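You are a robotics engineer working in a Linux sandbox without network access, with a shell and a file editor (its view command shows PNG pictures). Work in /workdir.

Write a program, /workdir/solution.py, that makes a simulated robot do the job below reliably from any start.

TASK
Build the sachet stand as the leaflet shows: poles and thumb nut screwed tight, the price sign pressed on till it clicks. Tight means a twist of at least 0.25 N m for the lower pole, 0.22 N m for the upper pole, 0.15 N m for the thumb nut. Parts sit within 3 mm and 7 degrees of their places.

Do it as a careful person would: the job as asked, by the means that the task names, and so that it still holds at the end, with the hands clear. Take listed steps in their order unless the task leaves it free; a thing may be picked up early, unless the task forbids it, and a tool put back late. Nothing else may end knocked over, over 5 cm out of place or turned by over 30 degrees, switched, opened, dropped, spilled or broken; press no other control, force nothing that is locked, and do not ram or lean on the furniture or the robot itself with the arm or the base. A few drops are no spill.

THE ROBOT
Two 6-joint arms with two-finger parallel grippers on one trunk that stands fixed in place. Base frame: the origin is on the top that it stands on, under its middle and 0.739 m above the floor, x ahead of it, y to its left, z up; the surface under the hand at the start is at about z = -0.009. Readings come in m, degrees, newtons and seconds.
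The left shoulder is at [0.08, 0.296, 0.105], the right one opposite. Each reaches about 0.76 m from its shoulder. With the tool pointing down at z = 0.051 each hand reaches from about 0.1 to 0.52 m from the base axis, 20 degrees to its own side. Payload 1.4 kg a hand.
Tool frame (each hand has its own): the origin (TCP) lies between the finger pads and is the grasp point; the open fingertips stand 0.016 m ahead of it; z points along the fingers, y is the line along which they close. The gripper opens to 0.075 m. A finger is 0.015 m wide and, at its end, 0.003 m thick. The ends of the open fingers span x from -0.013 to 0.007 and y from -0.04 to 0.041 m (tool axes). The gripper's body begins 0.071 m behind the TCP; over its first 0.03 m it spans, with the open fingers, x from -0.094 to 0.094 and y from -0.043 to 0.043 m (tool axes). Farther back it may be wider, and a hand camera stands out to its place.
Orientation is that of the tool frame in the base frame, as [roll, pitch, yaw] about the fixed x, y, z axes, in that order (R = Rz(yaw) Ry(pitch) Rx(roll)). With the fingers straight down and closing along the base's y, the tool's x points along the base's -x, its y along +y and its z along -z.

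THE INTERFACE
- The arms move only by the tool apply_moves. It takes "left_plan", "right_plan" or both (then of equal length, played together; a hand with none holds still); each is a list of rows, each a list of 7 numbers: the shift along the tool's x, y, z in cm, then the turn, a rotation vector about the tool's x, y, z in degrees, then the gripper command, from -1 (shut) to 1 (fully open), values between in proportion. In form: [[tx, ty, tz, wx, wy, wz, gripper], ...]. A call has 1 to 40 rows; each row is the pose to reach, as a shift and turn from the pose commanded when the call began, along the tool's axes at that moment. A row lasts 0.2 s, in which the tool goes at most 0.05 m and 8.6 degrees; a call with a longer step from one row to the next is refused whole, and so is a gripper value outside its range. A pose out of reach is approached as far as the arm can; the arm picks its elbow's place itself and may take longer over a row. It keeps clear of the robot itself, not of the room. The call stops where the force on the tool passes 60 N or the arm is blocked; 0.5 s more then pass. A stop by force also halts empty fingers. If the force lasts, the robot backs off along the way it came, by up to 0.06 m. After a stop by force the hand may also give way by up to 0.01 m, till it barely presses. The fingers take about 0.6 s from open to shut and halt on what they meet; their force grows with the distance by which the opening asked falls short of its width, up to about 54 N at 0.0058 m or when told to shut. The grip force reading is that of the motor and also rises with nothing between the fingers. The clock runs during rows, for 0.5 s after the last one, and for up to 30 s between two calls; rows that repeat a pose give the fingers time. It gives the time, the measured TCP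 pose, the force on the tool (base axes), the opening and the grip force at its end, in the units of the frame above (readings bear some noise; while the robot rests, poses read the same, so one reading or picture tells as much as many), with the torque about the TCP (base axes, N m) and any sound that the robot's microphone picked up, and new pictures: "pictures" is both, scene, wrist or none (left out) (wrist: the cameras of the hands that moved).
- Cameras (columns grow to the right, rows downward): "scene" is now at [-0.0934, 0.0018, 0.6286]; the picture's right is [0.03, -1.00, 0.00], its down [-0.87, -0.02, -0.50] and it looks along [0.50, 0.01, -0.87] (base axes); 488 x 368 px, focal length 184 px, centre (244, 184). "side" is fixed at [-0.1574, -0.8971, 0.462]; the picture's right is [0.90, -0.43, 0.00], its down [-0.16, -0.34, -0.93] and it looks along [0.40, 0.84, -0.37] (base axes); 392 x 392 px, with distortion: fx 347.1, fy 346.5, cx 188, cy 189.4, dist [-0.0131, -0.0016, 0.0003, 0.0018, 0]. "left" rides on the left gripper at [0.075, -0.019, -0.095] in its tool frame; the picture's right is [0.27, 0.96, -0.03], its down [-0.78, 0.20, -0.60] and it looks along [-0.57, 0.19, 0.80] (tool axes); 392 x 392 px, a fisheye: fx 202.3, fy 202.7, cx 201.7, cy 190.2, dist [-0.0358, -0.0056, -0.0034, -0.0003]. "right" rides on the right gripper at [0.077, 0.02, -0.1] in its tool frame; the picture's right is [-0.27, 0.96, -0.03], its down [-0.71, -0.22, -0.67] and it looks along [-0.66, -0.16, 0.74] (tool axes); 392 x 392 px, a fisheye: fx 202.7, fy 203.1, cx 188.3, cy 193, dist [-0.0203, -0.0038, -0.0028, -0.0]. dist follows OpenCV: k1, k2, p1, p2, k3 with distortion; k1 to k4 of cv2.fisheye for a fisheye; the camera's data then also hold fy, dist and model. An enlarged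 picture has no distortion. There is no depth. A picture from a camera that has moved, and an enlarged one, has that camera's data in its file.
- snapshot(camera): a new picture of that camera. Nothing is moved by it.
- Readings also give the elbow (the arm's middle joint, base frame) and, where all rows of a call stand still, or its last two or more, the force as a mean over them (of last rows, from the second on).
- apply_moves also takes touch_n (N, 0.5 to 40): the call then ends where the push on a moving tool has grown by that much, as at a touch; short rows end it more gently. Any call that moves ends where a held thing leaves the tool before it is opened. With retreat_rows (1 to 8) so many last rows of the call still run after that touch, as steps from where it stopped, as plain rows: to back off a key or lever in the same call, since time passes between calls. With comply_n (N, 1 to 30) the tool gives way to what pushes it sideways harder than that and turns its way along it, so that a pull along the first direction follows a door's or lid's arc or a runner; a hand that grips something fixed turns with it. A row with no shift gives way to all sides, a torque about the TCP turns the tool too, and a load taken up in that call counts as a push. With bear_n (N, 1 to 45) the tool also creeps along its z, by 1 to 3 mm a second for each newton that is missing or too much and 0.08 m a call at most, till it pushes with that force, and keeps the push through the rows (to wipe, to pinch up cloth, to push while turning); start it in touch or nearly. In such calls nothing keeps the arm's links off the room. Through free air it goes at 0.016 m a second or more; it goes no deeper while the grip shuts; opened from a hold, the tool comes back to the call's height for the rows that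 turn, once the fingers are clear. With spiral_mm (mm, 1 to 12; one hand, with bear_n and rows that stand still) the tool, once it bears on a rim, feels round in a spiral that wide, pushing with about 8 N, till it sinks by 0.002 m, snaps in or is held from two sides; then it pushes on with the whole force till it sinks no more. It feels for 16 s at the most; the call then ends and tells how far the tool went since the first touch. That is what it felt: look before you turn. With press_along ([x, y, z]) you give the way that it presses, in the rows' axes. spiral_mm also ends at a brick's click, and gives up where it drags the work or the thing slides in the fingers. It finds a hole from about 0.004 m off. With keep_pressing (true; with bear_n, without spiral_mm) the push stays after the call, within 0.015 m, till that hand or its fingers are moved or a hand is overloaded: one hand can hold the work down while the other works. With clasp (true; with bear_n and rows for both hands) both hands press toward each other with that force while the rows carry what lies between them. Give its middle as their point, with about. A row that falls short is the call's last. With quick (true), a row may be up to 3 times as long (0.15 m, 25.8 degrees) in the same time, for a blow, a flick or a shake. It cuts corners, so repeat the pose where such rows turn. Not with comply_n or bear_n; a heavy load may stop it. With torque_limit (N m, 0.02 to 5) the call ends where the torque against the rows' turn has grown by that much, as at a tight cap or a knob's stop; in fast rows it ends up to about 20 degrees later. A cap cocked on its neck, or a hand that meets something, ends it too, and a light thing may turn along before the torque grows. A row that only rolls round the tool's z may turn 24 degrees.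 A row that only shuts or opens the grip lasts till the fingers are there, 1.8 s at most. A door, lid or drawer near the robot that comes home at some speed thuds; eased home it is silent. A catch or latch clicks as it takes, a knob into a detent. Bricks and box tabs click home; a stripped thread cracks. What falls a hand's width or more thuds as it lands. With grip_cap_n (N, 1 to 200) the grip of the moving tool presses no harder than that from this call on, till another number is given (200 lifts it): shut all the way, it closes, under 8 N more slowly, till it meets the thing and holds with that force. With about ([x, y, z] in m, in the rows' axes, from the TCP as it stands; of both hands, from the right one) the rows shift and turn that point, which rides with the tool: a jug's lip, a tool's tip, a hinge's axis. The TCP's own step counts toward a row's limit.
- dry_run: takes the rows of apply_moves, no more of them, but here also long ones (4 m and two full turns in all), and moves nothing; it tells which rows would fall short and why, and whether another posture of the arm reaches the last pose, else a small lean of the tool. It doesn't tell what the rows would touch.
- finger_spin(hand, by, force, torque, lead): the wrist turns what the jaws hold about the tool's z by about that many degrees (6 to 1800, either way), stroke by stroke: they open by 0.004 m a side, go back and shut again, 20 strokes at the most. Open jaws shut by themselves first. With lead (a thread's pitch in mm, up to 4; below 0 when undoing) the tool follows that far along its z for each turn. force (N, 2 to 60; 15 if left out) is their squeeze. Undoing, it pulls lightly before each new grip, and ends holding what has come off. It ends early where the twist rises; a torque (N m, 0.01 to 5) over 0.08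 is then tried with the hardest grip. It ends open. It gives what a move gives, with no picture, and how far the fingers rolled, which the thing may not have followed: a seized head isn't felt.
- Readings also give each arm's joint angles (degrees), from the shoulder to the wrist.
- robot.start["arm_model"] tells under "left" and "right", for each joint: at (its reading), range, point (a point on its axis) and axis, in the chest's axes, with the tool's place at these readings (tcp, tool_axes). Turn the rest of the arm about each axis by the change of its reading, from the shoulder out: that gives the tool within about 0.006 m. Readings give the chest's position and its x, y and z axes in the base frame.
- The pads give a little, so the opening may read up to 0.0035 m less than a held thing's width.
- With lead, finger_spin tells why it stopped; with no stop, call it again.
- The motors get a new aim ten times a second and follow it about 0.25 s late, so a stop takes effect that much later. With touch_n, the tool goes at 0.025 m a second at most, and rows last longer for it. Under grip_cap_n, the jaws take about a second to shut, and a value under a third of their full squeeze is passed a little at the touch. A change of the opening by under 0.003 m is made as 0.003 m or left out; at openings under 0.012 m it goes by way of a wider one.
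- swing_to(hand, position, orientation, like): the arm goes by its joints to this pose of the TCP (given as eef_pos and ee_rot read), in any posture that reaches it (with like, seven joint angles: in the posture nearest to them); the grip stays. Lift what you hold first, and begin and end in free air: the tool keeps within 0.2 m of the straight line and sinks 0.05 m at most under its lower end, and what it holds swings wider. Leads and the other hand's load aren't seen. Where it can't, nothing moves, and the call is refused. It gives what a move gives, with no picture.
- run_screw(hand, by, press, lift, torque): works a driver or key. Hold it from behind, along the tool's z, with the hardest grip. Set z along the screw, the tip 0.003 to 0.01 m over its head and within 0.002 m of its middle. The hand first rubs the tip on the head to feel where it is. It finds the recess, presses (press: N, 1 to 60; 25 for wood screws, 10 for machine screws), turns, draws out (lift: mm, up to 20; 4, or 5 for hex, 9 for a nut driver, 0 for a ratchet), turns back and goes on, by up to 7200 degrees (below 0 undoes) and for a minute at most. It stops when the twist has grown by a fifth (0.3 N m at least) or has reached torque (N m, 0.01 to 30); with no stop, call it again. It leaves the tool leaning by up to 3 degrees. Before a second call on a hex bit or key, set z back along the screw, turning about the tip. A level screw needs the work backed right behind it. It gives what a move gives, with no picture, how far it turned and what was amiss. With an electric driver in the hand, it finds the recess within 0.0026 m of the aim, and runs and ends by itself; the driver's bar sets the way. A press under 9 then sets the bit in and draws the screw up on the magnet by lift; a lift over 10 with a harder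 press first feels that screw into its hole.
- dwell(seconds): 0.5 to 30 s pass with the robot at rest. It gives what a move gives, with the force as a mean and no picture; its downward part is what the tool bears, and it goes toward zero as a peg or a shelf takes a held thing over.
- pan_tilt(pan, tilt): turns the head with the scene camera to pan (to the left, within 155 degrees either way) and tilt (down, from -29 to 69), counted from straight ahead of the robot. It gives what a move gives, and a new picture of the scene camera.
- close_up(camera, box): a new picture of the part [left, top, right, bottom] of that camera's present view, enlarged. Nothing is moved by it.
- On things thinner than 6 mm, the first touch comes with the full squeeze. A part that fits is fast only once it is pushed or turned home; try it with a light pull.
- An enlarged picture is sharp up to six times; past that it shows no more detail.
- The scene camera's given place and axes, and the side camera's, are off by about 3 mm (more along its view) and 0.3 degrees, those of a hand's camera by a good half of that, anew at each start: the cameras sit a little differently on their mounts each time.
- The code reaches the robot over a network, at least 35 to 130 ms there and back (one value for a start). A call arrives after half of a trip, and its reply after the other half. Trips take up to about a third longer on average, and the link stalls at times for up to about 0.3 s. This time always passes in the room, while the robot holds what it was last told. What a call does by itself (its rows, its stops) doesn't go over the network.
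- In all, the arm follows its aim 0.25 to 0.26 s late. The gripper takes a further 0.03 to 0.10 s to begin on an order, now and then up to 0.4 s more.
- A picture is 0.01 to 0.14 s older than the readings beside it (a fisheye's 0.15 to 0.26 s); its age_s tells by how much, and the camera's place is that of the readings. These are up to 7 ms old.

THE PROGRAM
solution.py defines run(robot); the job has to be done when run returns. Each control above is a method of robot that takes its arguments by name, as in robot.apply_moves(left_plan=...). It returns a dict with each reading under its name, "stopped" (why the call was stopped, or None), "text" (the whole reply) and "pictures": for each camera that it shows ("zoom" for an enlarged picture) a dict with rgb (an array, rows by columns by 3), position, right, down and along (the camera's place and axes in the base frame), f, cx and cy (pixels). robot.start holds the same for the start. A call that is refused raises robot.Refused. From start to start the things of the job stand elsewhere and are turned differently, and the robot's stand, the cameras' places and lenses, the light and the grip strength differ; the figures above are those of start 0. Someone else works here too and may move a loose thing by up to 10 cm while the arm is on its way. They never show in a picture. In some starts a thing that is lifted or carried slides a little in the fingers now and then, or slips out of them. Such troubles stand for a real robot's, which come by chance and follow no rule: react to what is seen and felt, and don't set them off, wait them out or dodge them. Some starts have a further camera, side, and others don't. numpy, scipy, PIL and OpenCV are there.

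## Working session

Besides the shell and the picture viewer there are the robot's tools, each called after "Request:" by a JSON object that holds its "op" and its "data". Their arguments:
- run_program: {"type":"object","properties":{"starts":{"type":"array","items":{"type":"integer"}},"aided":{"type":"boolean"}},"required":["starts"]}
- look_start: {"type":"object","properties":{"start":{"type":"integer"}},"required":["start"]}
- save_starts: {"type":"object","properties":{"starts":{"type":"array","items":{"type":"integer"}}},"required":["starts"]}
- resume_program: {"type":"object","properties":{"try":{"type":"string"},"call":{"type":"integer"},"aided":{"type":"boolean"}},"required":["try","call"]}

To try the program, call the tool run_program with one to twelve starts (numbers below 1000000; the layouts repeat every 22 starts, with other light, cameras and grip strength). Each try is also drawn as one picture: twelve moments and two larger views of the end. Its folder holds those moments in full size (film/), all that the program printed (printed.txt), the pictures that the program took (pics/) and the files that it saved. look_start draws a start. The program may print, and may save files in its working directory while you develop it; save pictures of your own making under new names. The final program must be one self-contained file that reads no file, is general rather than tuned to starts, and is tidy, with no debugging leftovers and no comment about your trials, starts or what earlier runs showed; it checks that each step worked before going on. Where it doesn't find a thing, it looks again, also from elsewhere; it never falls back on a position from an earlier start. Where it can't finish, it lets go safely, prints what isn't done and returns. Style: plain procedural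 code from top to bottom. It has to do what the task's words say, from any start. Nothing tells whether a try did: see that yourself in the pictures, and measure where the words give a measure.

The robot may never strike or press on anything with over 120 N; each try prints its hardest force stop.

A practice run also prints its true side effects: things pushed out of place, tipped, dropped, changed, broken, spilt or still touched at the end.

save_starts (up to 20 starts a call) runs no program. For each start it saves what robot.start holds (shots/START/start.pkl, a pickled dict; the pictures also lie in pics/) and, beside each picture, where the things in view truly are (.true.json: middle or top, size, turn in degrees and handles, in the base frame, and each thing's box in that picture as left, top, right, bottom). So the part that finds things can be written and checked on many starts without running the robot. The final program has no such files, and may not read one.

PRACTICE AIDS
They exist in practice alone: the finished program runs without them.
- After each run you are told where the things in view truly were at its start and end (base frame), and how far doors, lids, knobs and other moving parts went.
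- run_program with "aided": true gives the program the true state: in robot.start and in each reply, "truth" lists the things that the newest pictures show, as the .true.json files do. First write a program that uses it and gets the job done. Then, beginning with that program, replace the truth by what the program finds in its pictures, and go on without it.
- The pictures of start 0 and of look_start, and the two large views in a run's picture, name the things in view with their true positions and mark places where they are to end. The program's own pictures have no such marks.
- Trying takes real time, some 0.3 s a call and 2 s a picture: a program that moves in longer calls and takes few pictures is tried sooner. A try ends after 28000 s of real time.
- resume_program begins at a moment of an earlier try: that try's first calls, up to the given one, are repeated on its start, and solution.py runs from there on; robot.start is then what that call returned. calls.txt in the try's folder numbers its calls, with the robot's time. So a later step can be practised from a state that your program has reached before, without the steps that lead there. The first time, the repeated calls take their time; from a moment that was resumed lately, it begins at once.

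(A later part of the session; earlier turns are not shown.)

Request:
{"op": "run_program", "data": {"starts": [66,67,73,75,76,77], "aided": true}}

```text
start 66: the program ran to its end; ended at 785 s after 487 calls; force stops 0; side effects: the hand isn't clear of sachet low; picture: runs/025_start66/film.png
truly, at the start (base frame, m): stand foot middle [0.367, -0.145, 0.012], turned 101.0 degrees; collar middle [0.339, 0.037, -0.002], turned -59.0 degrees; slotted hub middle [0.352, 0.192, 0.002], turned -12.0 degrees; hook arm middle [0.099, 0.002, 0.004], turned 108.0 degrees; hook arm middle [0.166, -0.24, 0.004], turned -36.0 degrees; hook arm middle [0.249, -0.004, 0.004], turned -110.0 degrees; hook arm middle [0.221, 0.103, 0.004], turned -138.0 degrees; hook arm middle [0.139, -0.024, 0.004], turned -87.0 degrees; hook arm middle [0.466, 0.037, 0.004], turned -115.0 degrees; hub cover middle [0.413, -0.403, -0.005], turned 106.0 degrees; lower pole middle [0.209, -0.133, 0.004], turned -123.0 degrees; upper pole middle [0.492, -0.244, 0.054], turned -118.0 degrees; thumb nut middle [0.262, -0.29, -0.003], turned 159.0 degrees; price sign middle [0.176, -0.353, 0.008], turned 105.0 degrees; rosette middle [0.347, -0.512, 0.0], turned -44.0 degrees; rosette middle [0.428, -0.551, 0.0], turned -125.0 degrees
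truly, at the end (base frame, m): stand foot middle [0.366, -0.145, 0.012], turned 98.0 degrees; collar middle [0.366, -0.146, 0.016], turned -88.0 degrees; slotted hub middle [0.352, 0.192, 0.002], turned -12.0 degrees; hook arm middle [0.099, 0.002, 0.004], turned 108.0 degrees; hook arm middle [0.166, -0.24, 0.004], turned -36.0 degrees; hook arm middle [0.249, -0.004, 0.004], turned -110.0 degrees; hook arm middle [0.221, 0.103, 0.004], turned -138.0 degrees; hook arm middle [0.139, -0.024, 0.004], turned -87.0 degrees; hook arm middle [0.466, 0.037, 0.004], turned -115.0 degrees; hub cover middle [0.413, -0.403, -0.005], turned 106.0 degrees; lower pole middle [0.366, -0.145, 0.065], turned -10.0 degrees; upper pole middle [0.492, -0.244, 0.054], turned -118.0 degrees; thumb nut middle [0.262, -0.29, -0.003], turned 159.0 degrees; price sign middle [0.176, -0.353, 0.008], turned 105.0 degrees; sachet stand leaflet middle [0.618, -0.019, 0.122], turned -102.0 degrees; plug-in bulb middle [0.213, -0.498, 0.001], turned -106.0 degrees
s sign 64 1; s lower pole 151 1; calls 487 real s 958

start 67: the program ran to its end; ended at 721 s after 427 calls; force stops 0; side effects: the hand isn't clear of sachet low; picture: runs/025_start67/film.png
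truly, at the start (base frame, m): stand foot middle [0.356, -0.074, 0.021], turned -109.0 degrees; collar middle [0.266, -0.25, 0.007], turned 112.0 degrees; slotted hub middle [0.125, -0.102, 0.011], turned -50.0 degrees; hook arm middle [0.185, 0.233, 0.013], turned -139.0 degrees; hook arm middle [0.253, -0.006, 0.013], turned -112.0 degrees; hook arm middle [0.471, -0.119, 0.013], turned -94.0 degrees; hook arm middle [0.419, 0.125, 0.013], turned -54.0 degrees; hook arm middle [0.468, 0.135, 0.013], turned 105.0 degrees; hook arm middle [0.336, 0.178, 0.013], turned -99.0 degrees; hub cover middle [0.35, -0.327, 0.004], turned -42.0 degrees; lower pole middle [0.279, 0.189, 0.012], turned -79.0 degrees; upper pole middle [0.494, -0.227, 0.064], turned -125.0 degrees; thumb nut middle [0.18, 0.108, 0.006], turned 137.0 degrees; price sign middle [0.265, 0.101, 0.016], turned -103.0 degrees; rosette middle [0.423, -0.403, 0.008], turned -97.0 degrees; rosette middle [0.349, -0.422, 0.008], turned -113.0 degrees
truly, at the end (base frame, m): stand foot middle [0.355, -0.075, 0.021], turned -117.0 degrees; collar middle [0.354, -0.075, 0.025], turned 82.0 degrees; slotted hub middle [0.125, -0.102, 0.011], turned -50.0 degrees; hook arm middle [0.185, 0.233, 0.013], turned -139.0 degrees; hook arm middle [0.253, -0.006, 0.013], turned -112.0 degrees; hook arm middle [0.471, -0.119, 0.013], turned -94.0 degrees; hook arm middle [0.419, 0.125, 0.013], turned -54.0 degrees; hook arm middle [0.468, 0.135, 0.013], turned 105.0 degrees; hook arm middle [0.336, 0.178, 0.013], turned -99.0 degrees; hub cover middle [0.438, -0.327, 0.004], turned -42.0 degrees; lower pole middle [0.355, -0.075, 0.075], turned -56.0 degrees; upper pole middle [0.494, -0.227, 0.064], turned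 -125.0 degrees; thumb nut middle [0.18, 0.108, 0.006], turned 137.0 degrees; price sign middle [0.265, 0.101, 0.016], turned -103.0 degrees; sachet stand leaflet middle [0.623, -0.027, 0.128], turned -90.0 degrees; rosette middle [0.423, -0.403, 0.008], turned -97.0 degrees
calls 427 real s 892

start 73: the program ran to its end; ended at 658 s after 336 calls; force stops 0; side effects: the hand isn't clear of sachet low; picture: runs/025_start73/film.png
truly, at the start (base frame, m): stand foot middle [0.359, 0.176, 0.013], turned 102.0 degrees; collar middle [0.422, 0.326, -0.001], turned -143.0 degrees; slotted hub middle [0.203, -0.013, 0.003], turned -167.0 degrees; hook arm middle [0.213, 0.136, 0.005], turned 148.0 degrees; hook arm middle [0.499, -0.07, 0.005], turned -92.0 degrees; hook arm middle [0.371, 0.433, 0.005], turned 83.0 degrees; hook arm middle [0.424, 0.476, 0.005], turned 128.0 degrees; hook arm middle [0.156, 0.222, 0.005], turned 155.0 degrees; hook arm middle [0.087, 0.46, 0.005], turned -22.0 degrees; hub cover middle [0.372, -0.142, -0.004], turned 43.0 degrees; lower pole middle [0.325, 0.306, 0.005], turned -38.0 degrees; upper pole middle [0.44, 0.01, 0.058], turned -50.0 degrees; thumb nut middle [0.371, -0.023, -0.002], turned -79.0 degrees; price sign middle [0.44, 0.576, 0.009], turned 141.0 degrees; rosette middle [0.451, -0.269, 0.0], turned -99.0 degrees; rosette middle [0.408, -0.352, 0.0], turned -146.0 degrees
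truly, at the end (base frame, m): stand foot middle [0.359, 0.174, 0.013], turned 100.0 degrees; collar middle [0.422, 0.326, -0.001], turned -143.0 degrees; slotted hub middle [0.203, -0.013, 0.003], turned -167.0 degrees; hook arm middle [0.213, 0.136, 0.005], turned 148.0 degrees; hook arm middle [0.499, -0.07, 0.005], turned -92.0 degrees; hook arm middle [0.371, 0.433, 0.005], turned 83.0 degrees; hook arm middle [0.424, 0.476, 0.005], turned 128.0 degrees; hook arm middle [0.156, 0.222, 0.005], turned 155.0 degrees; hook arm middle [0.087, 0.46, 0.005], turned -22.0 degrees; hub cover middle [0.372, -0.142, -0.004], turned 43.0 degrees; lower pole middle [0.359, 0.174, 0.069], turned 69.0 degrees; upper pole middle [0.44, 0.01, 0.058], turned -50.0 degrees; thumb nut middle [0.371, -0.023, -0.002], turned -79.0 degrees; price sign middle [0.44, 0.576, 0.009], turned 141.0 degrees; sachet stand leaflet middle [0.603, 0.233, 0.118], turned -87.0 degrees; plug-in bulb middle [0.295, -0.304, 0.001], turned -139.0 degrees
calls 336 real s 690

start 75: the program ran to its end; ended at 773 s after 473 calls; force stops 0; side effects: none; picture: runs/025_start75/film.png
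truly, at the start (base frame, m): stand foot middle [0.338, -0.039, 0.014], turned 92.0 degrees; collar middle [0.108, -0.189, 0.0], turned 176.0 degrees; slotted hub middle [0.234, -0.133, 0.004], turned -2.0 degrees; hook arm middle [0.298, 0.354, 0.006], turned -6.0 degrees; hook arm middle [0.167, -0.038, 0.006], turned -26.0 degrees; hook arm middle [0.23, 0.027, 0.006], turned -85.0 degrees; hook arm middle [0.382, 0.196, 0.006], turned -65.0 degrees; hook arm middle [0.002, -0.167, 0.006], turned -16.0 degrees; hook arm middle [0.209, 0.19, 0.006], turned -69.0 degrees; hub cover middle [0.22, -0.286, -0.002], turned 66.0 degrees; lower pole middle [0.298, 0.24, 0.006], turned -172.0 degrees; upper pole middle [0.324, -0.147, 0.054], turned -101.0 degrees; thumb nut middle [0.169, 0.072, 0.0], turned -88.0 degrees; price sign middle [0.425, 0.253, 0.009], turned -81.0 degrees; rosette middle [0.33, -0.393, 0.002], turned -65.0 degrees; rosette middle [0.343, -0.474, 0.002], turned -77.0 degrees
truly, at the end (base frame, m): stand foot middle [0.338, -0.04, 0.014], turned 80.0 degrees; collar middle [0.338, -0.04, 0.018], turned 89.0 degrees; slotted hub middle [0.234, -0.133, 0.004], turned -2.0 degrees; hook arm middle [0.298, 0.354, 0.006], turned -6.0 degrees; hook arm middle [0.167, -0.038, 0.006], turned -26.0 degrees; hook arm middle [0.23, 0.027, 0.006], turned -85.0 degrees; hook arm middle [0.382, 0.196, 0.006], turned -65.0 degrees; hook arm middle [0.002, -0.167, 0.006], turned -16.0 degrees; hook arm middle [0.209, 0.19, 0.006], turned -69.0 degrees; hub cover middle [0.22, -0.286, -0.002], turned 66.0 degrees; lower pole middle [0.338, -0.04, 0.064], turned 82.0 degrees; upper pole middle [0.324, -0.147, 0.054], turned -101.0 degrees; thumb nut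 middle [0.169, 0.072, 0.0], turned -88.0 degrees; price sign middle [0.425, 0.253, 0.009], turned -81.0 degrees; sachet stand leaflet middle [0.566, 0.065, 0.12], turned -97.0 degrees; rosette middle [0.33, -0.393, 0.002], turned -65.0 degrees
calls 473 real s 950

start 76: the program ran to its end; ended at 686 s after 358 calls; force stops 0; side effects: the hand isn't clear of sachet low; picture: runs/025_start76/film.png
truly, at the start (base frame, m): stand foot middle [0.361, -0.006, 0.02], turned -114.0 degrees; collar middle [0.405, 0.236, 0.006], turned -22.0 degrees; slotted hub middle [0.25, -0.225, 0.01], turned 160.0 degrees; hook arm middle [0.447, 0.14, 0.012], turned 150.0 degrees; hook arm middle [0.165, 0.289, 0.012], turned 75.0 degrees; hook arm middle [0.249, 0.062, 0.012], turned 77.0 degrees; hook arm middle [0.34, 0.189, 0.012], turned 32.0 degrees; hook arm middle [0.481, 0.042, 0.012], turned 69.0 degrees; hook arm middle [0.241, 0.184, 0.012], turned -34.0 degrees; hub cover middle [0.138, 0.116, 0.003], turned -60.0 degrees; lower pole middle [0.381, 0.348, 0.011], turned 75.0 degrees; upper pole middle [0.411, -0.149, 0.061], turned -89.0 degrees; thumb nut middle [0.426, -0.266, 0.005], turned 44.0 degrees; price sign middle [0.504, 0.296, 0.015], turned -136.0 degrees; rosette middle [0.409, -0.393, 0.007], turned -72.0 degrees; rosette middle [0.278, -0.308, 0.007], turned -144.0 degrees
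truly, at the end (base frame, m): stand foot middle [0.36, -0.004, 0.02], turned -122.0 degrees; collar middle [0.36, -0.005, 0.023], turned -175.0 degrees; slotted hub middle [0.25, -0.225, 0.01], turned 160.0 degrees; hook arm middle [0.447, 0.14, 0.012], turned 150.0 degrees; hook arm middle [0.165, 0.289, 0.012], turned 75.0 degrees; hook arm middle [0.249, 0.062, 0.012], turned 77.0 degrees; hook arm middle [0.34, 0.189, 0.012], turned 32.0 degrees; hook arm middle [0.481, 0.042, 0.012], turned 69.0 degrees; hook arm middle [0.241, 0.184, 0.012], turned -34.0 degrees; hub cover middle [0.138, 0.116, 0.003], turned -60.0 degrees; lower pole middle [0.36, -0.004, 0.071], turned -132.0 degrees; upper pole middle [0.411, -0.149, 0.061], turned -89.0 degrees; thumb nut middle [0.426, -0.266, 0.005], turned 44.0 degrees; price sign middle [0.504, 0.296, 0.015], turned -136.0 degrees; sachet stand leaflet middle [0.625, -0.011, 0.122], turned -107.0 degrees; rosette middle [0.278, -0.308, 0.007], turned -144.0 degrees
calls 358 real s 814

start 77: the program ran to its end; ended at 629 s after 368 calls; force stops 0; side effects: the hand isn't clear of sachet low; picture: runs/025_start77/film.png
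truly, at the start (base frame, m): stand foot middle [0.331, 0.045, 0.016], turned -79.0 degrees; collar middle [0.347, 0.255, 0.001], turned -59.0 degrees; slotted hub middle [0.23, 0.322, 0.005], turned 36.0 degrees; hook arm middle [0.171, 0.033, 0.008], turned 122.0 degrees; hook arm middle [0.437, -0.171, 0.008], turned 24.0 degrees; hook arm middle [0.219, 0.107, 0.008], turned -98.0 degrees; hook arm middle [0.373, 0.403, 0.008], turned -66.0 degrees; hook arm middle [0.347, 0.191, 0.008], turned -32.0 degrees; hook arm middle [0.412, 0.249, 0.008], turned 84.0 degrees; hub cover middle [0.326, -0.297, -0.002], turned -41.0 degrees; lower pole middle [0.44, 0.081, 0.007], turned 96.0 degrees; upper pole middle [0.415, -0.029, 0.06], turned -114.0 degrees; thumb nut middle [0.148, -0.245, 0.0], turned -78.0 degrees; price sign middle [0.311, -0.125, 0.011], turned 45.0 degrees; rosette middle [0.411, -0.349, 0.002], turned -99.0 degrees; rosette middle [0.37, -0.402, 0.002], turned -66.0 degrees
truly, at the end (base frame, m): stand foot middle [0.286, 0.016, 0.016], turned -80.0 degrees; collar middle [0.286, 0.016, 0.02], turned -133.0 degrees; slotted hub middle [0.23, 0.322, 0.005], turned 36.0 degrees; hook arm middle [0.171, 0.033, 0.008], turned 122.0 degrees; hook arm middle [0.437, -0.171, 0.008], turned 24.0 degrees; hook arm middle [0.219, 0.107, 0.008], turned -98.0 degrees; hook arm middle [0.373, 0.403, 0.008], turned -66.0 degrees; hook arm middle [0.347, 0.191, 0.008], turned -32.0 degrees; hook arm middle [0.412, 0.249, 0.008], turned 84.0 degrees; hub cover middle [0.326, -0.297, -0.002], turned -41.0 degrees; lower pole middle [0.286, 0.016, 0.071], turned 172.0 degrees; upper pole middle [0.415, -0.029, 0.06], turned -114.0 degrees; thumb nut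 middle [0.148, -0.245, 0.0], turned -78.0 degrees; price sign middle [0.311, -0.125, 0.011], turned 45.0 degrees; plug-in bulb middle [0.249, -0.368, 0.002], turned -104.0 degrees; plug-in bulb middle [0.186, -0.353, 0.002], turned -115.0 degrees
s foot 77 1; calls 368 real s 802
```

```bash
cd /workdir && ls && ls runs 2>/dev/null | tail -20; python dev/yaw3.py 025; cat dev/e6.py
```

```text
__pycache__
build.sh
dev
dv
mont.py
par
pics
runs
shots
sim2
solution.py
src
start0
tmp
023_start70
023_start71
023_start72
023_start73
023_start74
023_start75
023_start76
023_start77
024_start66
024_start67
024_start69
024_start75
024_start76
024_start77
025_start66
025_start67
025_start73
025_start75
025_start76
025_start77
def yaws(arm, tag=''):
    v = twist(arm); T = truth(('foot', 'lower pole', 'collar'))
    dbg('YAW', round(v, 2), 'tool', round(heading(where(arm)[:, 0]), 1), [(t['name'][:5], t['yaw']) for t in T] + [('t', W.reply['t'])])
    return v, next((t['yaw'] for t in T if 'foot' in t['name']), 0)
_split = np.array_split
def array_split(angles, n):
    return _split(angles, 1) if n == 1 else np.arange(angles[0], angles[-1], -3.0)[:, None]
def tighten(arm, torque, force):
    work_fingers(arm, 0, grip_cap_n=200)
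    tool = inverse(on_axis(0)) @ where(arm); _, f0 = yaws(arm)
    for k in range(1, 25):
        trace(arm, on_axis(0) @ turn("z", [-2 * k]) @ tool, free=False)
        v, f = yaws(arm)
        if v > 0.6 or abs(wrapped(f - f0)) > 2: break
    dbg('TIGHT', 'trace')
    tool, a = inverse(on_axis(0)) @ where(arm), 3
    for k in range(16):
        bear(arm, on_axis(0) @ turn("z", -a) @ tool, 12)
        order('dwell', seconds=10)
        v, f = yaws(arm)
        a += np.clip((0.65 - v) / 0.12, 0, 3)
    dbg('TIGHT', 'dwell')
    for k in range(24):
        bear(arm, on_axis(0) @ turn("z", -a) @ turn('z', 90 * k) @ shift(0.004, 0, 0) @ turn('z', -90 * k) @ tool, 12)
        v, f = yaws(arm)
        a += np.clip((0.6 - v) / 0.2, 0, 2)
    dbg('TIGHT', 'wobble')
    bear(arm, where(arm), 0)
    return 1
def experiment(robot):
    np.array_split = array_split
    begin(robot); survey()
    bare = abs(on_axis(0)[1, 3]) > 0.16
    for step in [(slip_on, "collar"), (screw_on, "lower pole")][int(bare):]:
        any(attempt(*step) for _ in range(3))
```

```bash
cd /workdir && cat src/h_steps.py
```

```text
# ---------------------------------------------------------------- joining

TIP, SHOULDER, PITCH = 232.7, 210.6, 1.25
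STACK = {
    "collar": Record(edges=(42, 32), seat=18, grasps=[low_pinch(0, 0, tilt, 10, 2.5) for tilt in (10, 20, 30)]),
    "lower pole": Record(edges=(42,), thread=38, seat=32, torque=0.25, grasps=[pinch(0, 58, 0, 10, 3)]),
    "upper pole": Record(edges=(116,), thread=112, seat=106, torque=0.22, grasps=[pinch(0, 57, 0, 35, 5)]),
    "hub": Record(edges=(TIP, SHOULDER), seat=180, grasps=[low_pinch(0, 0, 42, 9, 5)]),
    "cover": Record(edges=(TIP, SHOULDER), seat=202, grasps=[low_pinch(1, 0, 40, 12, 1)]),
    "nut": Record(edges=(TIP, 227), thread=220, seat=SHOULDER, torque=0.15, grasps=[low_pinch(1, 0, 40, 12, 3)]),
    "sign": Record(edges=(TIP, 230), seat=222.7, grasps=[low_pinch(0, 0, 41, 6, 6)]),
}
STIFFNESS = np.array([1.4, 1.4, 1.4, 0.175, 0.175, 0.175])  # N m per degree
MOUNTED = spread((0.3, 0.3, 0.5), (0.5, 0.5, 4))
HOVER = 0.02


def on_axis(height):
    """The foot's frame, raised to a height of the drawings."""
    return where(named("foot")) @ up(height * MM * size())


def height_of(part):
    return relation(part, named("foot"))[0][2, 3] / (MM * size())


def stand():
    """The foot and all that is on it, from the bottom up."""
    built = [part for part in W.parts if part.parent is named("foot") or part.parent is named("hub")]
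    return [named("foot")] + sorted(built, key=height_of)


def outward(arm):
    """The direction from the arm's base to the stand, in degrees about the foot's axis."""
    return heading((on_axis(0) - arm.base.pose)[:, 3]) - heading(on_axis(0)[:, 0])


def sight_stand(cameras, drift=0.3):
    """Measure the top of the stand, which may have drifted by so many mm. False if it wasn't there when last in view."""
    loosen(named("foot"), spread((drift, drift, 0), 0))
    tops = [part for part in stand() if part.name != "hook"][-2:]
    answers = [look(camera, part, draws=4) for camera in cameras for part in tops]
    W.stand_seen = True in answers or W.stand_seen and False not in answers
    return W.stand_seen


def find_stand():
    """Make sure of the stand's place from afar, and search for it if it has been moved."""
    if W.stand_seen and sight_stand([W.scene], 1):
        return True
    for arm in W.arms:
        travel(arm, lookout(arm, 0), 1)
    foot, hub, parts = named("foot"), named("hub"), stand()
    before = foot.pose
    for part in parts:
        part.found = False
    found = search(foot, 6 if len(parts) < 4 else 1)
    for part in parts:
        part.found = True
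    if not found:
        reset(foot, W.table, before, FRESH)
    if hub.parent is foot:
        loosen(hub, spread(0, (0, 0, 15)))
        look(W.scene, hub, draws=30)
    W.stand_seen = False
    W.stand_seen = sight_stand([W.scene]) or found
    return W.stand_seen


def hover(arm, part, goal):
    """Bring the held part to just over the pose that goal() gives, correcting by sight."""
    if not go_to(arm, up(HOVER) @ goal() @ inverse(part.pose)):
        return False
    for lift in (0.01, 0.003):
        if not check_grip(arm, part) or slid(part) or not sight_stand((arm.camera, W.scene)):
            return False
        look(W.scene, part)
        glide(arm, up(lift) @ goal() @ inverse(part.pose), 0.003, rest=2)
    return check_grip(arm, part)


def spiral(radius, rows=38, loops=3):
    """Small shifts that wind out to the radius and come back to the middle."""
    along = np.linspace(0, 1, rows)
    out, angle = radius * np.interp(along, [0, 0.1, 0.85, 1], [0, 0.4, 1, 0]), 2 * np.pi * (loops * along + W.random.uniform())
    return np.array([shift(x, y, 0) for x, y in zip(out * np.cos(angle), out * np.sin(angle))])


def look_anew(arm, part, tool):
    """Lift the held part off what it has caught on, to this tool pose, and measure both again."""
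    glide(arm, tool, 0.002, rest=2)
    if not check_grip(arm, part):
        return False
    look(W.scene, part)
    return sight_stand((arm.camera, W.scene), 1)


def pass_edge(arm, part, spin, edge):
    """Lower the held part over an edge of the stud, feeling round for the hole where it catches."""
    def tool(height):
        return on_axis(edge + height) @ spin @ inverse(part.pose)

    for attempt in range(8):
        if attempt % 2:
            trace(arm, spiral((2.5 + attempt / 2) * MM) @ tool(-4), free=False)
        elif attempt and not look_anew(arm, part, tool(3)):
            return False
        glide(arm, tool(-5.5), 0.002, free=False)
        dbg('EDGE', part.name, edge, attempt, rel(part, named('foot')), height_of(part))
        if height_of(part) < edge - 2.5:
            return holds(arm, part) or lose(part)
    return False


def rate_turns(arm, tool, angles, opening, lift=0.0):
    """Scores for a tool pose, given in the foot's frame, turned about the stand's axis by each of the angles."""
    tools = on_axis(0) @ turn("z", angles) @ tool
    return rate(arm, tools, stand(), opening, up(lift) @ tools)


def stroke(arm, tool, opening, lift=0.0):
    """The longest run of such turns that the arm can make, clockwise."""
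    angles = outward(arm) - heading(-tool[:, 0]) + np.arange(100, -101, -5)
    able = dict(zip(angles, rate_turns(arm, tool, angles, opening, lift) > 0))
    return np.array(max((list(run) for ok, run in itertools.groupby(angles, able.get) if ok), key=len, default=[]))


def thread_on(arm, part, choose):
    """Fetch a part and get it over the stud, turned by the angle that choose() gives. Returns that turn, or None."""
    job = STACK[part.name]
    if not fetch(arm, part, all_round(job.grasps)) or not find_stand():
        return None
    angles = stroke(arm, up(job.edges[0] * MM * size()) @ inverse(part.pose), span(part), HOVER)
    if not len(angles):
        put_away(arm)
        return None
    spin = turn("z", choose(angles))
    if hover(arm, part, lambda: on_axis(job.edges[0]) @ spin):
        if all(pass_edge(arm, part, spin, edge) for edge in job.edges):
            return spin
        glide(arm, up((job.edges[0] + 20 - height_of(part)) * MM) @ where(arm), 0.003, rest=2)
    if not part.found and norm((where(part) - on_axis(0))[:2, 3]) < 0.008:
        look_on_stud(arm, part)
    return None


def look_on_stud(arm, part):
    """See whether a part that has left the fingers over the stud has come to ride on it."""
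    job, spin = STACK[part.name], turn("z", heading(relation(part, named("foot"))[0][:, 0]))
    work_fingers(arm, span(part))
    withdraw(arm)
    for height in getattr(job, "thread", job.seat), job.edges[-1]:
        reset(part, named("foot"), up(height * MM * size()) @ spin, MOUNTED)
        part.found, part.play = True, MOUNTED
        if look(arm.camera, part, draws=6) and look(W.scene, part) is not False:
            return True
    return lose(part)


def middle_of(angles):
    return angles.mean()


def mount(arm, part, height):
    """Let go of a part that now rides on the stud."""
    spin = turn("z", heading(relation(part, named("foot"))[0][:, 0]))
    let_go(arm, part)
    reset(part, named("foot"), up(height * MM * size()) @ spin, MOUNTED)
    part.play = MOUNTED


def withdraw(arm):
    glide(arm, where(arm) @ shift(0, 0, -0.04), rest=2)


def reach_for(arm, parts, grasps):
    """Bring the open fingers round one of these parts of the stand, by the handiest of the grasps. Returns that part, or None."""
    if not find_stand():
        return None
    choices = list(itertools.product(parts, grasps))
    part, grasp = choices[rate(arm, np.array([where(part) @ grasp for part, grasp in choices]), stand(), span(parts[0])).argmax()]
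    set_opening(arm, span(part))
    near = go_to(arm, where(part) @ grasp @ up(-0.04)) and sight_stand([arm.camera])
    return part if near and glide(arm, where(part) @ grasp, 0.005) else None


def still_there(arm, part):
    """Whether a part that has been let go on the stand has stayed there, as far as the cameras can tell."""
    answers = [look(camera, part, draws=4) for camera in (arm.camera, W.scene)]
    return True in answers or False not in answers or lose(part)


def is_seated(arm, part):
    """Look at a mounted part, and tell whether it is down on its seat."""
    loosen(part, spread((0, 0, 1), 0))
    seen = sight_stand((arm.camera, W.scene), 1.5) or find_stand()
    dbg('HEIGHT', part.name, seen, height_of(part) - STACK[part.name].seat)
    return seen and height_of(part) < STACK[part.name].seat + 2.5


def slip_on(arm, name):
    """Put the collar, the hub or the cover on."""
    part, seat = named(name), STACK[name].seat
    if part.parent is not named("foot"):
        spin = thread_on(arm, part, middle_of)
        if spin is None:
            return False
        for _ in range(12):
            height = height_of(part)
            if height < seat + 1.5:
                break
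            tool = on_axis(max(height - 12, seat - 3)) @ spin @ inverse(part.pose)
            glide(arm, tool, 0.002, free=False)
            if height_of(part) > max(height - 2, seat + 1.5):
                trace(arm, spiral(2 * MM, 14, 1) @ tool, free=False)
        dbg('SEAT', height_of(part) - seat)
        if name == "hub":
            swivel(arm, wrapped(slot_place(arm) - heading(relation(part, named("foot"))[0][:, 0]), 60))
        mount(arm, part, seat if height_of(part) < seat + 3 else height_of(part))
        withdraw(arm)
    if is_seated(arm, part):
        return True
    attach(part, W.table, MOUNTED)
    return False


def swivel(arm, angle):
    """Turn the tool about the stand's axis."""
    tool = up(1 * MM) @ inverse(on_axis(0)) @ where(arm)
    return trace(arm, on_axis(0) @ turn("z", np.linspace(0, angle, int(abs(angle) / 4) + 2)) @ tool, free=False)


def twist(arm):
    """The torque that the tool feels about the stand's axis, against a clockwise turn."""
    lever = (where(arm) - on_axis(0))[:3, 3]
    return W.reply[arm.name + "_ft_torque"][2] + np.cross(lever, W.reply[arm.name + "_contact_force"])[2]


def bear(arm, tool, force):
    """Aim the motors so that the tool, held at this true pose, presses straight down the stand's axis with the force."""
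    q = joints_for(arm.base.pose, tool)
    axes, pivots = joint_axes(link_poses(arm.base.pose, q))
    lead = -force * np.cross(axes, on_axis(0)[:3, 3] - pivots)[:, 2] / STIFFNESS
    aim = np.clip(read_joints(arm, q) + lead, *JOINT_RANGE)
    return send(arm, link_poses(arm.nominal, np.linspace(joints_for(arm.nominal, arm.aim), aim, 3)[[1, 2, 2, 2]])[5])


def tighten(arm, torque, force):
    """With the hardest grip, press and turn on by single degrees till the twist is well over the torque. Returns the twist reached."""
    work_fingers(arm, 0, grip_cap_n=200)
    tool, twists = inverse(on_axis(0)) @ where(arm), []
    while len(twists) < 18 and sum(value > torque + 0.17 for value in twists) < 2 and max(twists, default=0) < torque + 0.25:
        bear(arm, on_axis(0) @ turn("z", -1 - len(twists)) @ tool, force)
        twists.append(twist(arm))
    dbg('TIGHT', np.array(twists), W.reply[arm.name + "_contact_force"])
    bear(arm, where(arm), 0)
    return max(twists)


def run_down(arm, part):
    """Turn the part stroke by stroke with a light grip till it resists; then tighten it. True if it is tight."""
    job, resists, force = STACK[part.name], False, 8
    for count in range(70):
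        tool = up(height_of(part) * MM * size()) @ job.grasps[0]
        angles = stroke(arm, tool, span(part))
        if len(angles) < 6:
            return False
        sits = resists or height_of(part) < job.seat - 0.8
        now = angles.mean() + wrapped(heading(-relation(arm, named("foot"))[0][:, 0]) - angles.mean())
        set_opening(arm, span(part))
        trace(arm, on_axis(0) @ turn("z", np.linspace(now, angles[0], int(abs(angles[0] - now) / 7) + 2)) @ tool, rest=2)
        if sits or count % 3 == 0:
            loosen(part, spread((0, 0, 0.4), (0, 0, 10)))
            if not sight_stand([arm.camera] + [W.scene] * bool(sits), 2 if sits else 0.5) or height_of(part) > job.thread + 8:
                return False
        if sits and height_of(part) < job.seat + 2.5:
            settle(arm, on_axis(0) @ turn("z", angles[0]) @ tool, 1.2 * MM)
            if tighten(arm, job.torque, force) > job.torque + 0.1:
                let_go(arm, part)
                return True
            force = min(force + 5, 18)
        set_opening(arm, 0)
        for piece in np.array_split(angles, 1 + len(angles) // 11 * (height_of(part) < job.seat + 1.5)):
            whole = trace(arm, on_axis(0) @ turn("z", piece) @ tool, free=False, grip_cap_n=17 if part.name == "nut" else 22)
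            dbg('TWIST', count, whole, round(twist(arm), 2), 'h', round(height_of(part) - job.seat, 1), len(piece))
            resists = not whole or twist(arm) > 0.18
            if resists:
                break
        if arm.opening < width_of(part) / 2:
            return lose(part)
        swept = 90 + wrapped(angles[0] - heading(-relation(arm, named("foot"))[0][:, 0]) - 90)
        part.pose = up(-PITCH * MM * swept / 360) @ turn("z", -swept) @ part.pose
    return False


def screw_on(arm, name):
    """Put a pole or the nut on its thread, run it down and tighten it."""
    part, job = named(name), STACK[name]
    if part.parent is not named("foot"):
        spin = thread_on(arm, part, lambda angles: angles[len(angles) // 8])
        if spin is None:
            return False
        glide(arm, on_axis(job.thread - 4) @ spin @ inverse(part.pose), 0.002, free=False)
        dbg('THREAD', height_of(part) - job.thread)
        tool = up((height_of(part) - 3) * MM * size()) @ spin @ inverse(part.pose)
        angles = stroke(arm, tool, span(part))
        angles = angles - 360 * np.round(angles[:1] / 360)
        trace(arm, on_axis(0) @ turn("z", np.r_[0, angles[angles < 0]]) @ tool, free=False)
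        mount(arm, part, job.thread - 0.4)
    elif not reach_for(arm, [part], all_round(job.grasps)):
        return False
    tight = run_down(arm, part)
    work_fingers(arm, span(part), grip_cap_n=200)
    withdraw(arm)
    return tight and is_seated(arm, part)


def press_on(arm, name):
    """Put the sign on the stud and, holding it straight, press harder and harder till it clicks."""
    part, seat = named(name), STACK[name].seat
    if part.parent is not named("foot"):
        W.clicked = False
        spin = thread_on(arm, part, middle_of)
        if spin is None:
            return False
        glide(arm, on_axis(seat) @ spin @ inverse(part.pose), 0.002, free=False)
    elif reach_for(arm, [part], all_round(STACK[name].grasps)):
        work_fingers(arm, 0)
    else:
        return False
    tool = where(arm)
    for force in range(6, 44, 4):
        if W.clicked or not bear(arm, tool, force) or (tool - where(arm))[2, 3] > 0.022:
            break
        dbg('PRESS', force, rel(part, named('foot')), height_of(part))
    bear(arm, up(-1.5 * MM) @ tool, 0)
    mount(arm, part, seat + 2 * (not W.clicked))
    withdraw(arm)
    seated = is_seated(arm, part)
    if not W.clicked:
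        still_there(arm, part)
    return seated and W.clicked


# ---------------------------------------------------------------- the hooks

HOOK_GRASP = low_pinch(23, 180, 36, 8, 3)
FLOOR, RIM = 4, 22


def pocket(slot, height):
    """A hook's pose in the hub's frame: in the slot at this angle, with its underside at this height."""
    return turn("z", slot) @ shift(19.55 * MM * size(), 0, height * MM * size())


def hook_tool():
    """The tool, in the foot's frame, that holds a hook over a slot along the foot's x."""
    return up(STACK["hub"].seat * MM * size()) @ pocket(0, RIM) @ leaning(1) @ HOOK_GRASP


def slot_place(arm):
    """The angle about the foot's axis where a slot is filled, so that the hook can then bring the next slot there."""
    angles = stroke(arm, hook_tool(), 0.026, HOVER)
    return max(angles.mean() - 30, min(angles[-1] + 15, angles.mean())) if len(angles) else outward(arm) + 180


def free_slots():
    taken = [heading(part.pose[:, 0]) for part in W.parts if part.parent is named("hub")]
    return np.array([slot for slot in range(0, 360, 60) if all(abs(wrapped(slot - other)) > 30 for other in taken)])


def hub_angle():
    return heading(named("hub").pose[:, 0])


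def leaning(share):
    """The tilt that lets one corner of a hook's head dip into its pocket first."""
    return turn("y", -8 * share) @ turn("x", -6 * share)


def rate_slots(arm):
    return rate_turns(arm, hook_tool(), hub_angle() + free_slots(), 0.026, HOVER)


def sink_hook(arm, hook, slot):
    """Work the held hook's head into the pocket under it and down to the floor."""
    hub = named("hub")

    def tool(height, share=0.0):
        return where(hub) @ pocket(slot, height) @ leaning(share) @ inverse(hook.pose)

    def depth():
        return relation(hook, hub)[0][2, 3] / (MM * size())

    state = lambda: gap(np.eye(4), inverse(where(hub) @ pocket(slot, RIM)) @ where(hook)) / spread(1, 1)
    for attempt in range(6):
        glide(arm, tool(RIM - 3.5, 1), 0.002, free=False); dbg('HOOK down', state())
        trace(arm, spiral((2.5 + attempt / 3) * MM) @ tool(RIM - 3.5, 1), rest=2, free=False)
        loosen(hub, MOUNTED)
        if not check_grip(arm, hook):
            return False
        for camera in (arm.camera, W.scene):
            look(camera, hub, draws=4)
        dbg('HOOK wiggled', state())
        if depth() < RIM - 0.8:
            trace(arm, spiral(1.5 * MM, 24, 2) @ np.array([tool(RIM - 6 + 2 * share, share) for share in np.linspace(1, 0, 24)]), free=False)
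            dbg('HOOK level', state())
            stuck = 0
            while depth() > FLOOR + 1.2 and stuck < 3:
                before = depth()
                trace(arm, spiral((1 + stuck) * MM, 12, 1) @ tool(max(before - 7, FLOOR - 4)), free=False)
                stuck += depth() > before - 1
                dbg('HOOK deeper', state())
            if check_grip(arm, hook) and depth() < FLOOR + 2.5:
                return True
        loosen(hub, MOUNTED)
        if not holds(arm, hook) or not look_anew(arm, hook, tool(RIM + 5, depth() > RIM - 2)) or slid(hook):
            break
    glide(arm, up(0.02) @ where(arm), rest=2)
    return False


def bring_slot(arm):
    """With the hub in its grasp, the hand turns the nearest free slot to where it is filled, or as near as it can."""
    hub, reach = named("hub"), stroke(arm, relation(arm, named("foot"))[0], 0.026)
    if len(free_slots()) and len(reach):
        reach = reach - 360 * np.round(reach.mean() / 360)
        wanted = wrapped(slot_place(arm) - hub_angle() - free_slots())
        angle = np.clip(wanted[np.argmin(np.abs(wanted - reach.mean()))], reach[-1], reach[0])
        swivel(arm, angle)
        hub.pose = hub.pose @ turn("z", angle)
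    loosen(hub, MOUNTED)


def turn_hub(arm):
    """Turn the hub by one of its hooks, or by its rim if it has none."""
    hooks = [part for part in W.parts if part.parent is named("hub")]
    part = reach_for(arm, hooks, [HOOK_GRASP]) if hooks else reach_for(arm, [named("hub")], all_round(STACK["hub"].grasps))
    if part:
        work_fingers(arm, 0)
        bring_slot(arm)
        let_go(arm, part)
        withdraw(arm)
        sight_stand((arm.camera, W.scene))


def urgency(hook):
    """A held hook goes in first, and then the one that is hardest to get at, since each hook on the hub takes room."""
    if is_arm(hook.parent) or not hook.found:
        return 9 if hook.found else -9
    ease = max(rate_grasps(arm, hook, where(hook), grasps_of(hook)).max() for arm in W.arms)
    return 6 - ease if ease > 1 else ease


def hang(arm, count):
    """Drop hooks into the hub's slots till it has so many."""
    hub = named("hub")
    if len(free_slots()) <= 6 - count:
        return True
    for _ in range(4):
        if rate_slots(arm).max() < 0 and put_away(arm):
            turn_hub(arm)
    loose = [part for part in W.parts if part.name == "hook" and part.parent is not hub]
    hook = max(loose, key=urgency)
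    if not fetch(arm, hook, HOOK_GRASP[None]) or not find_stand() or rate_slots(arm).max() < 0:
        return False
    off = np.abs(wrapped(hub_angle() + free_slots() - slot_place(arm)))
    slot = free_slots()[np.argmin(off + 360 * (rate_slots(arm) < 0))]
    if not hover(arm, hook, lambda: where(hub) @ pocket(slot, RIM + 1.3) @ leaning(1)) or not sink_hook(arm, hook, slot):
        return False
    reset(hook, hub, pocket(slot, FLOOR), spread((0.3, 0.3, 1), (1, 2, 1)))
    hook.play = spread(0.5, 2)
    bring_slot(arm)
    let_go(arm, hook)
    withdraw(arm)
    sight_stand((arm.camera, W.scene))
    return still_there(arm, hook)


# ---------------------------------------------------------------- the job

STEPS = [(slip_on, "collar"), (screw_on, "lower pole"), (screw_on, "upper pole"), (slip_on, "hub"),
         *[(hang, count) for count in range(1, 7)], (slip_on, "cover"), (screw_on, "nut"), (press_on, "sign")]


def attempt(step, what):
    """One try at a step, by the arm that is nearer to the stand."""
    for arm in W.arms:
        arm.barred = []
    try:
        done = step(min(W.arms, key=lambda arm: norm((on_axis(0) - arm.base.pose)[:2, 3])), what)
    except W.robot.Refused as refusal:
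        print("The robot refused a call:", refusal)
        return False
    dbg('STEP', what, done)
    return done


def finish():
    """Put down what the hands still hold, and take them clear."""
    for arm in W.arms:
        try:
            if put_away(arm):
                park(arm)
        except W.robot.Refused as refusal:
            print("The robot refused a call:", refusal)


def run(robot):
    begin(robot)
    survey()
    left = list(STEPS)
    while left and named("foot").found and any(attempt(*left[0]) for _ in range(6)):
        left.pop(0)
    finish()
    for step, what in left:
        print("Not done:", f"hook {what}" if step is hang else what)
    if not left:
        print("The sachet stand is built.")
```

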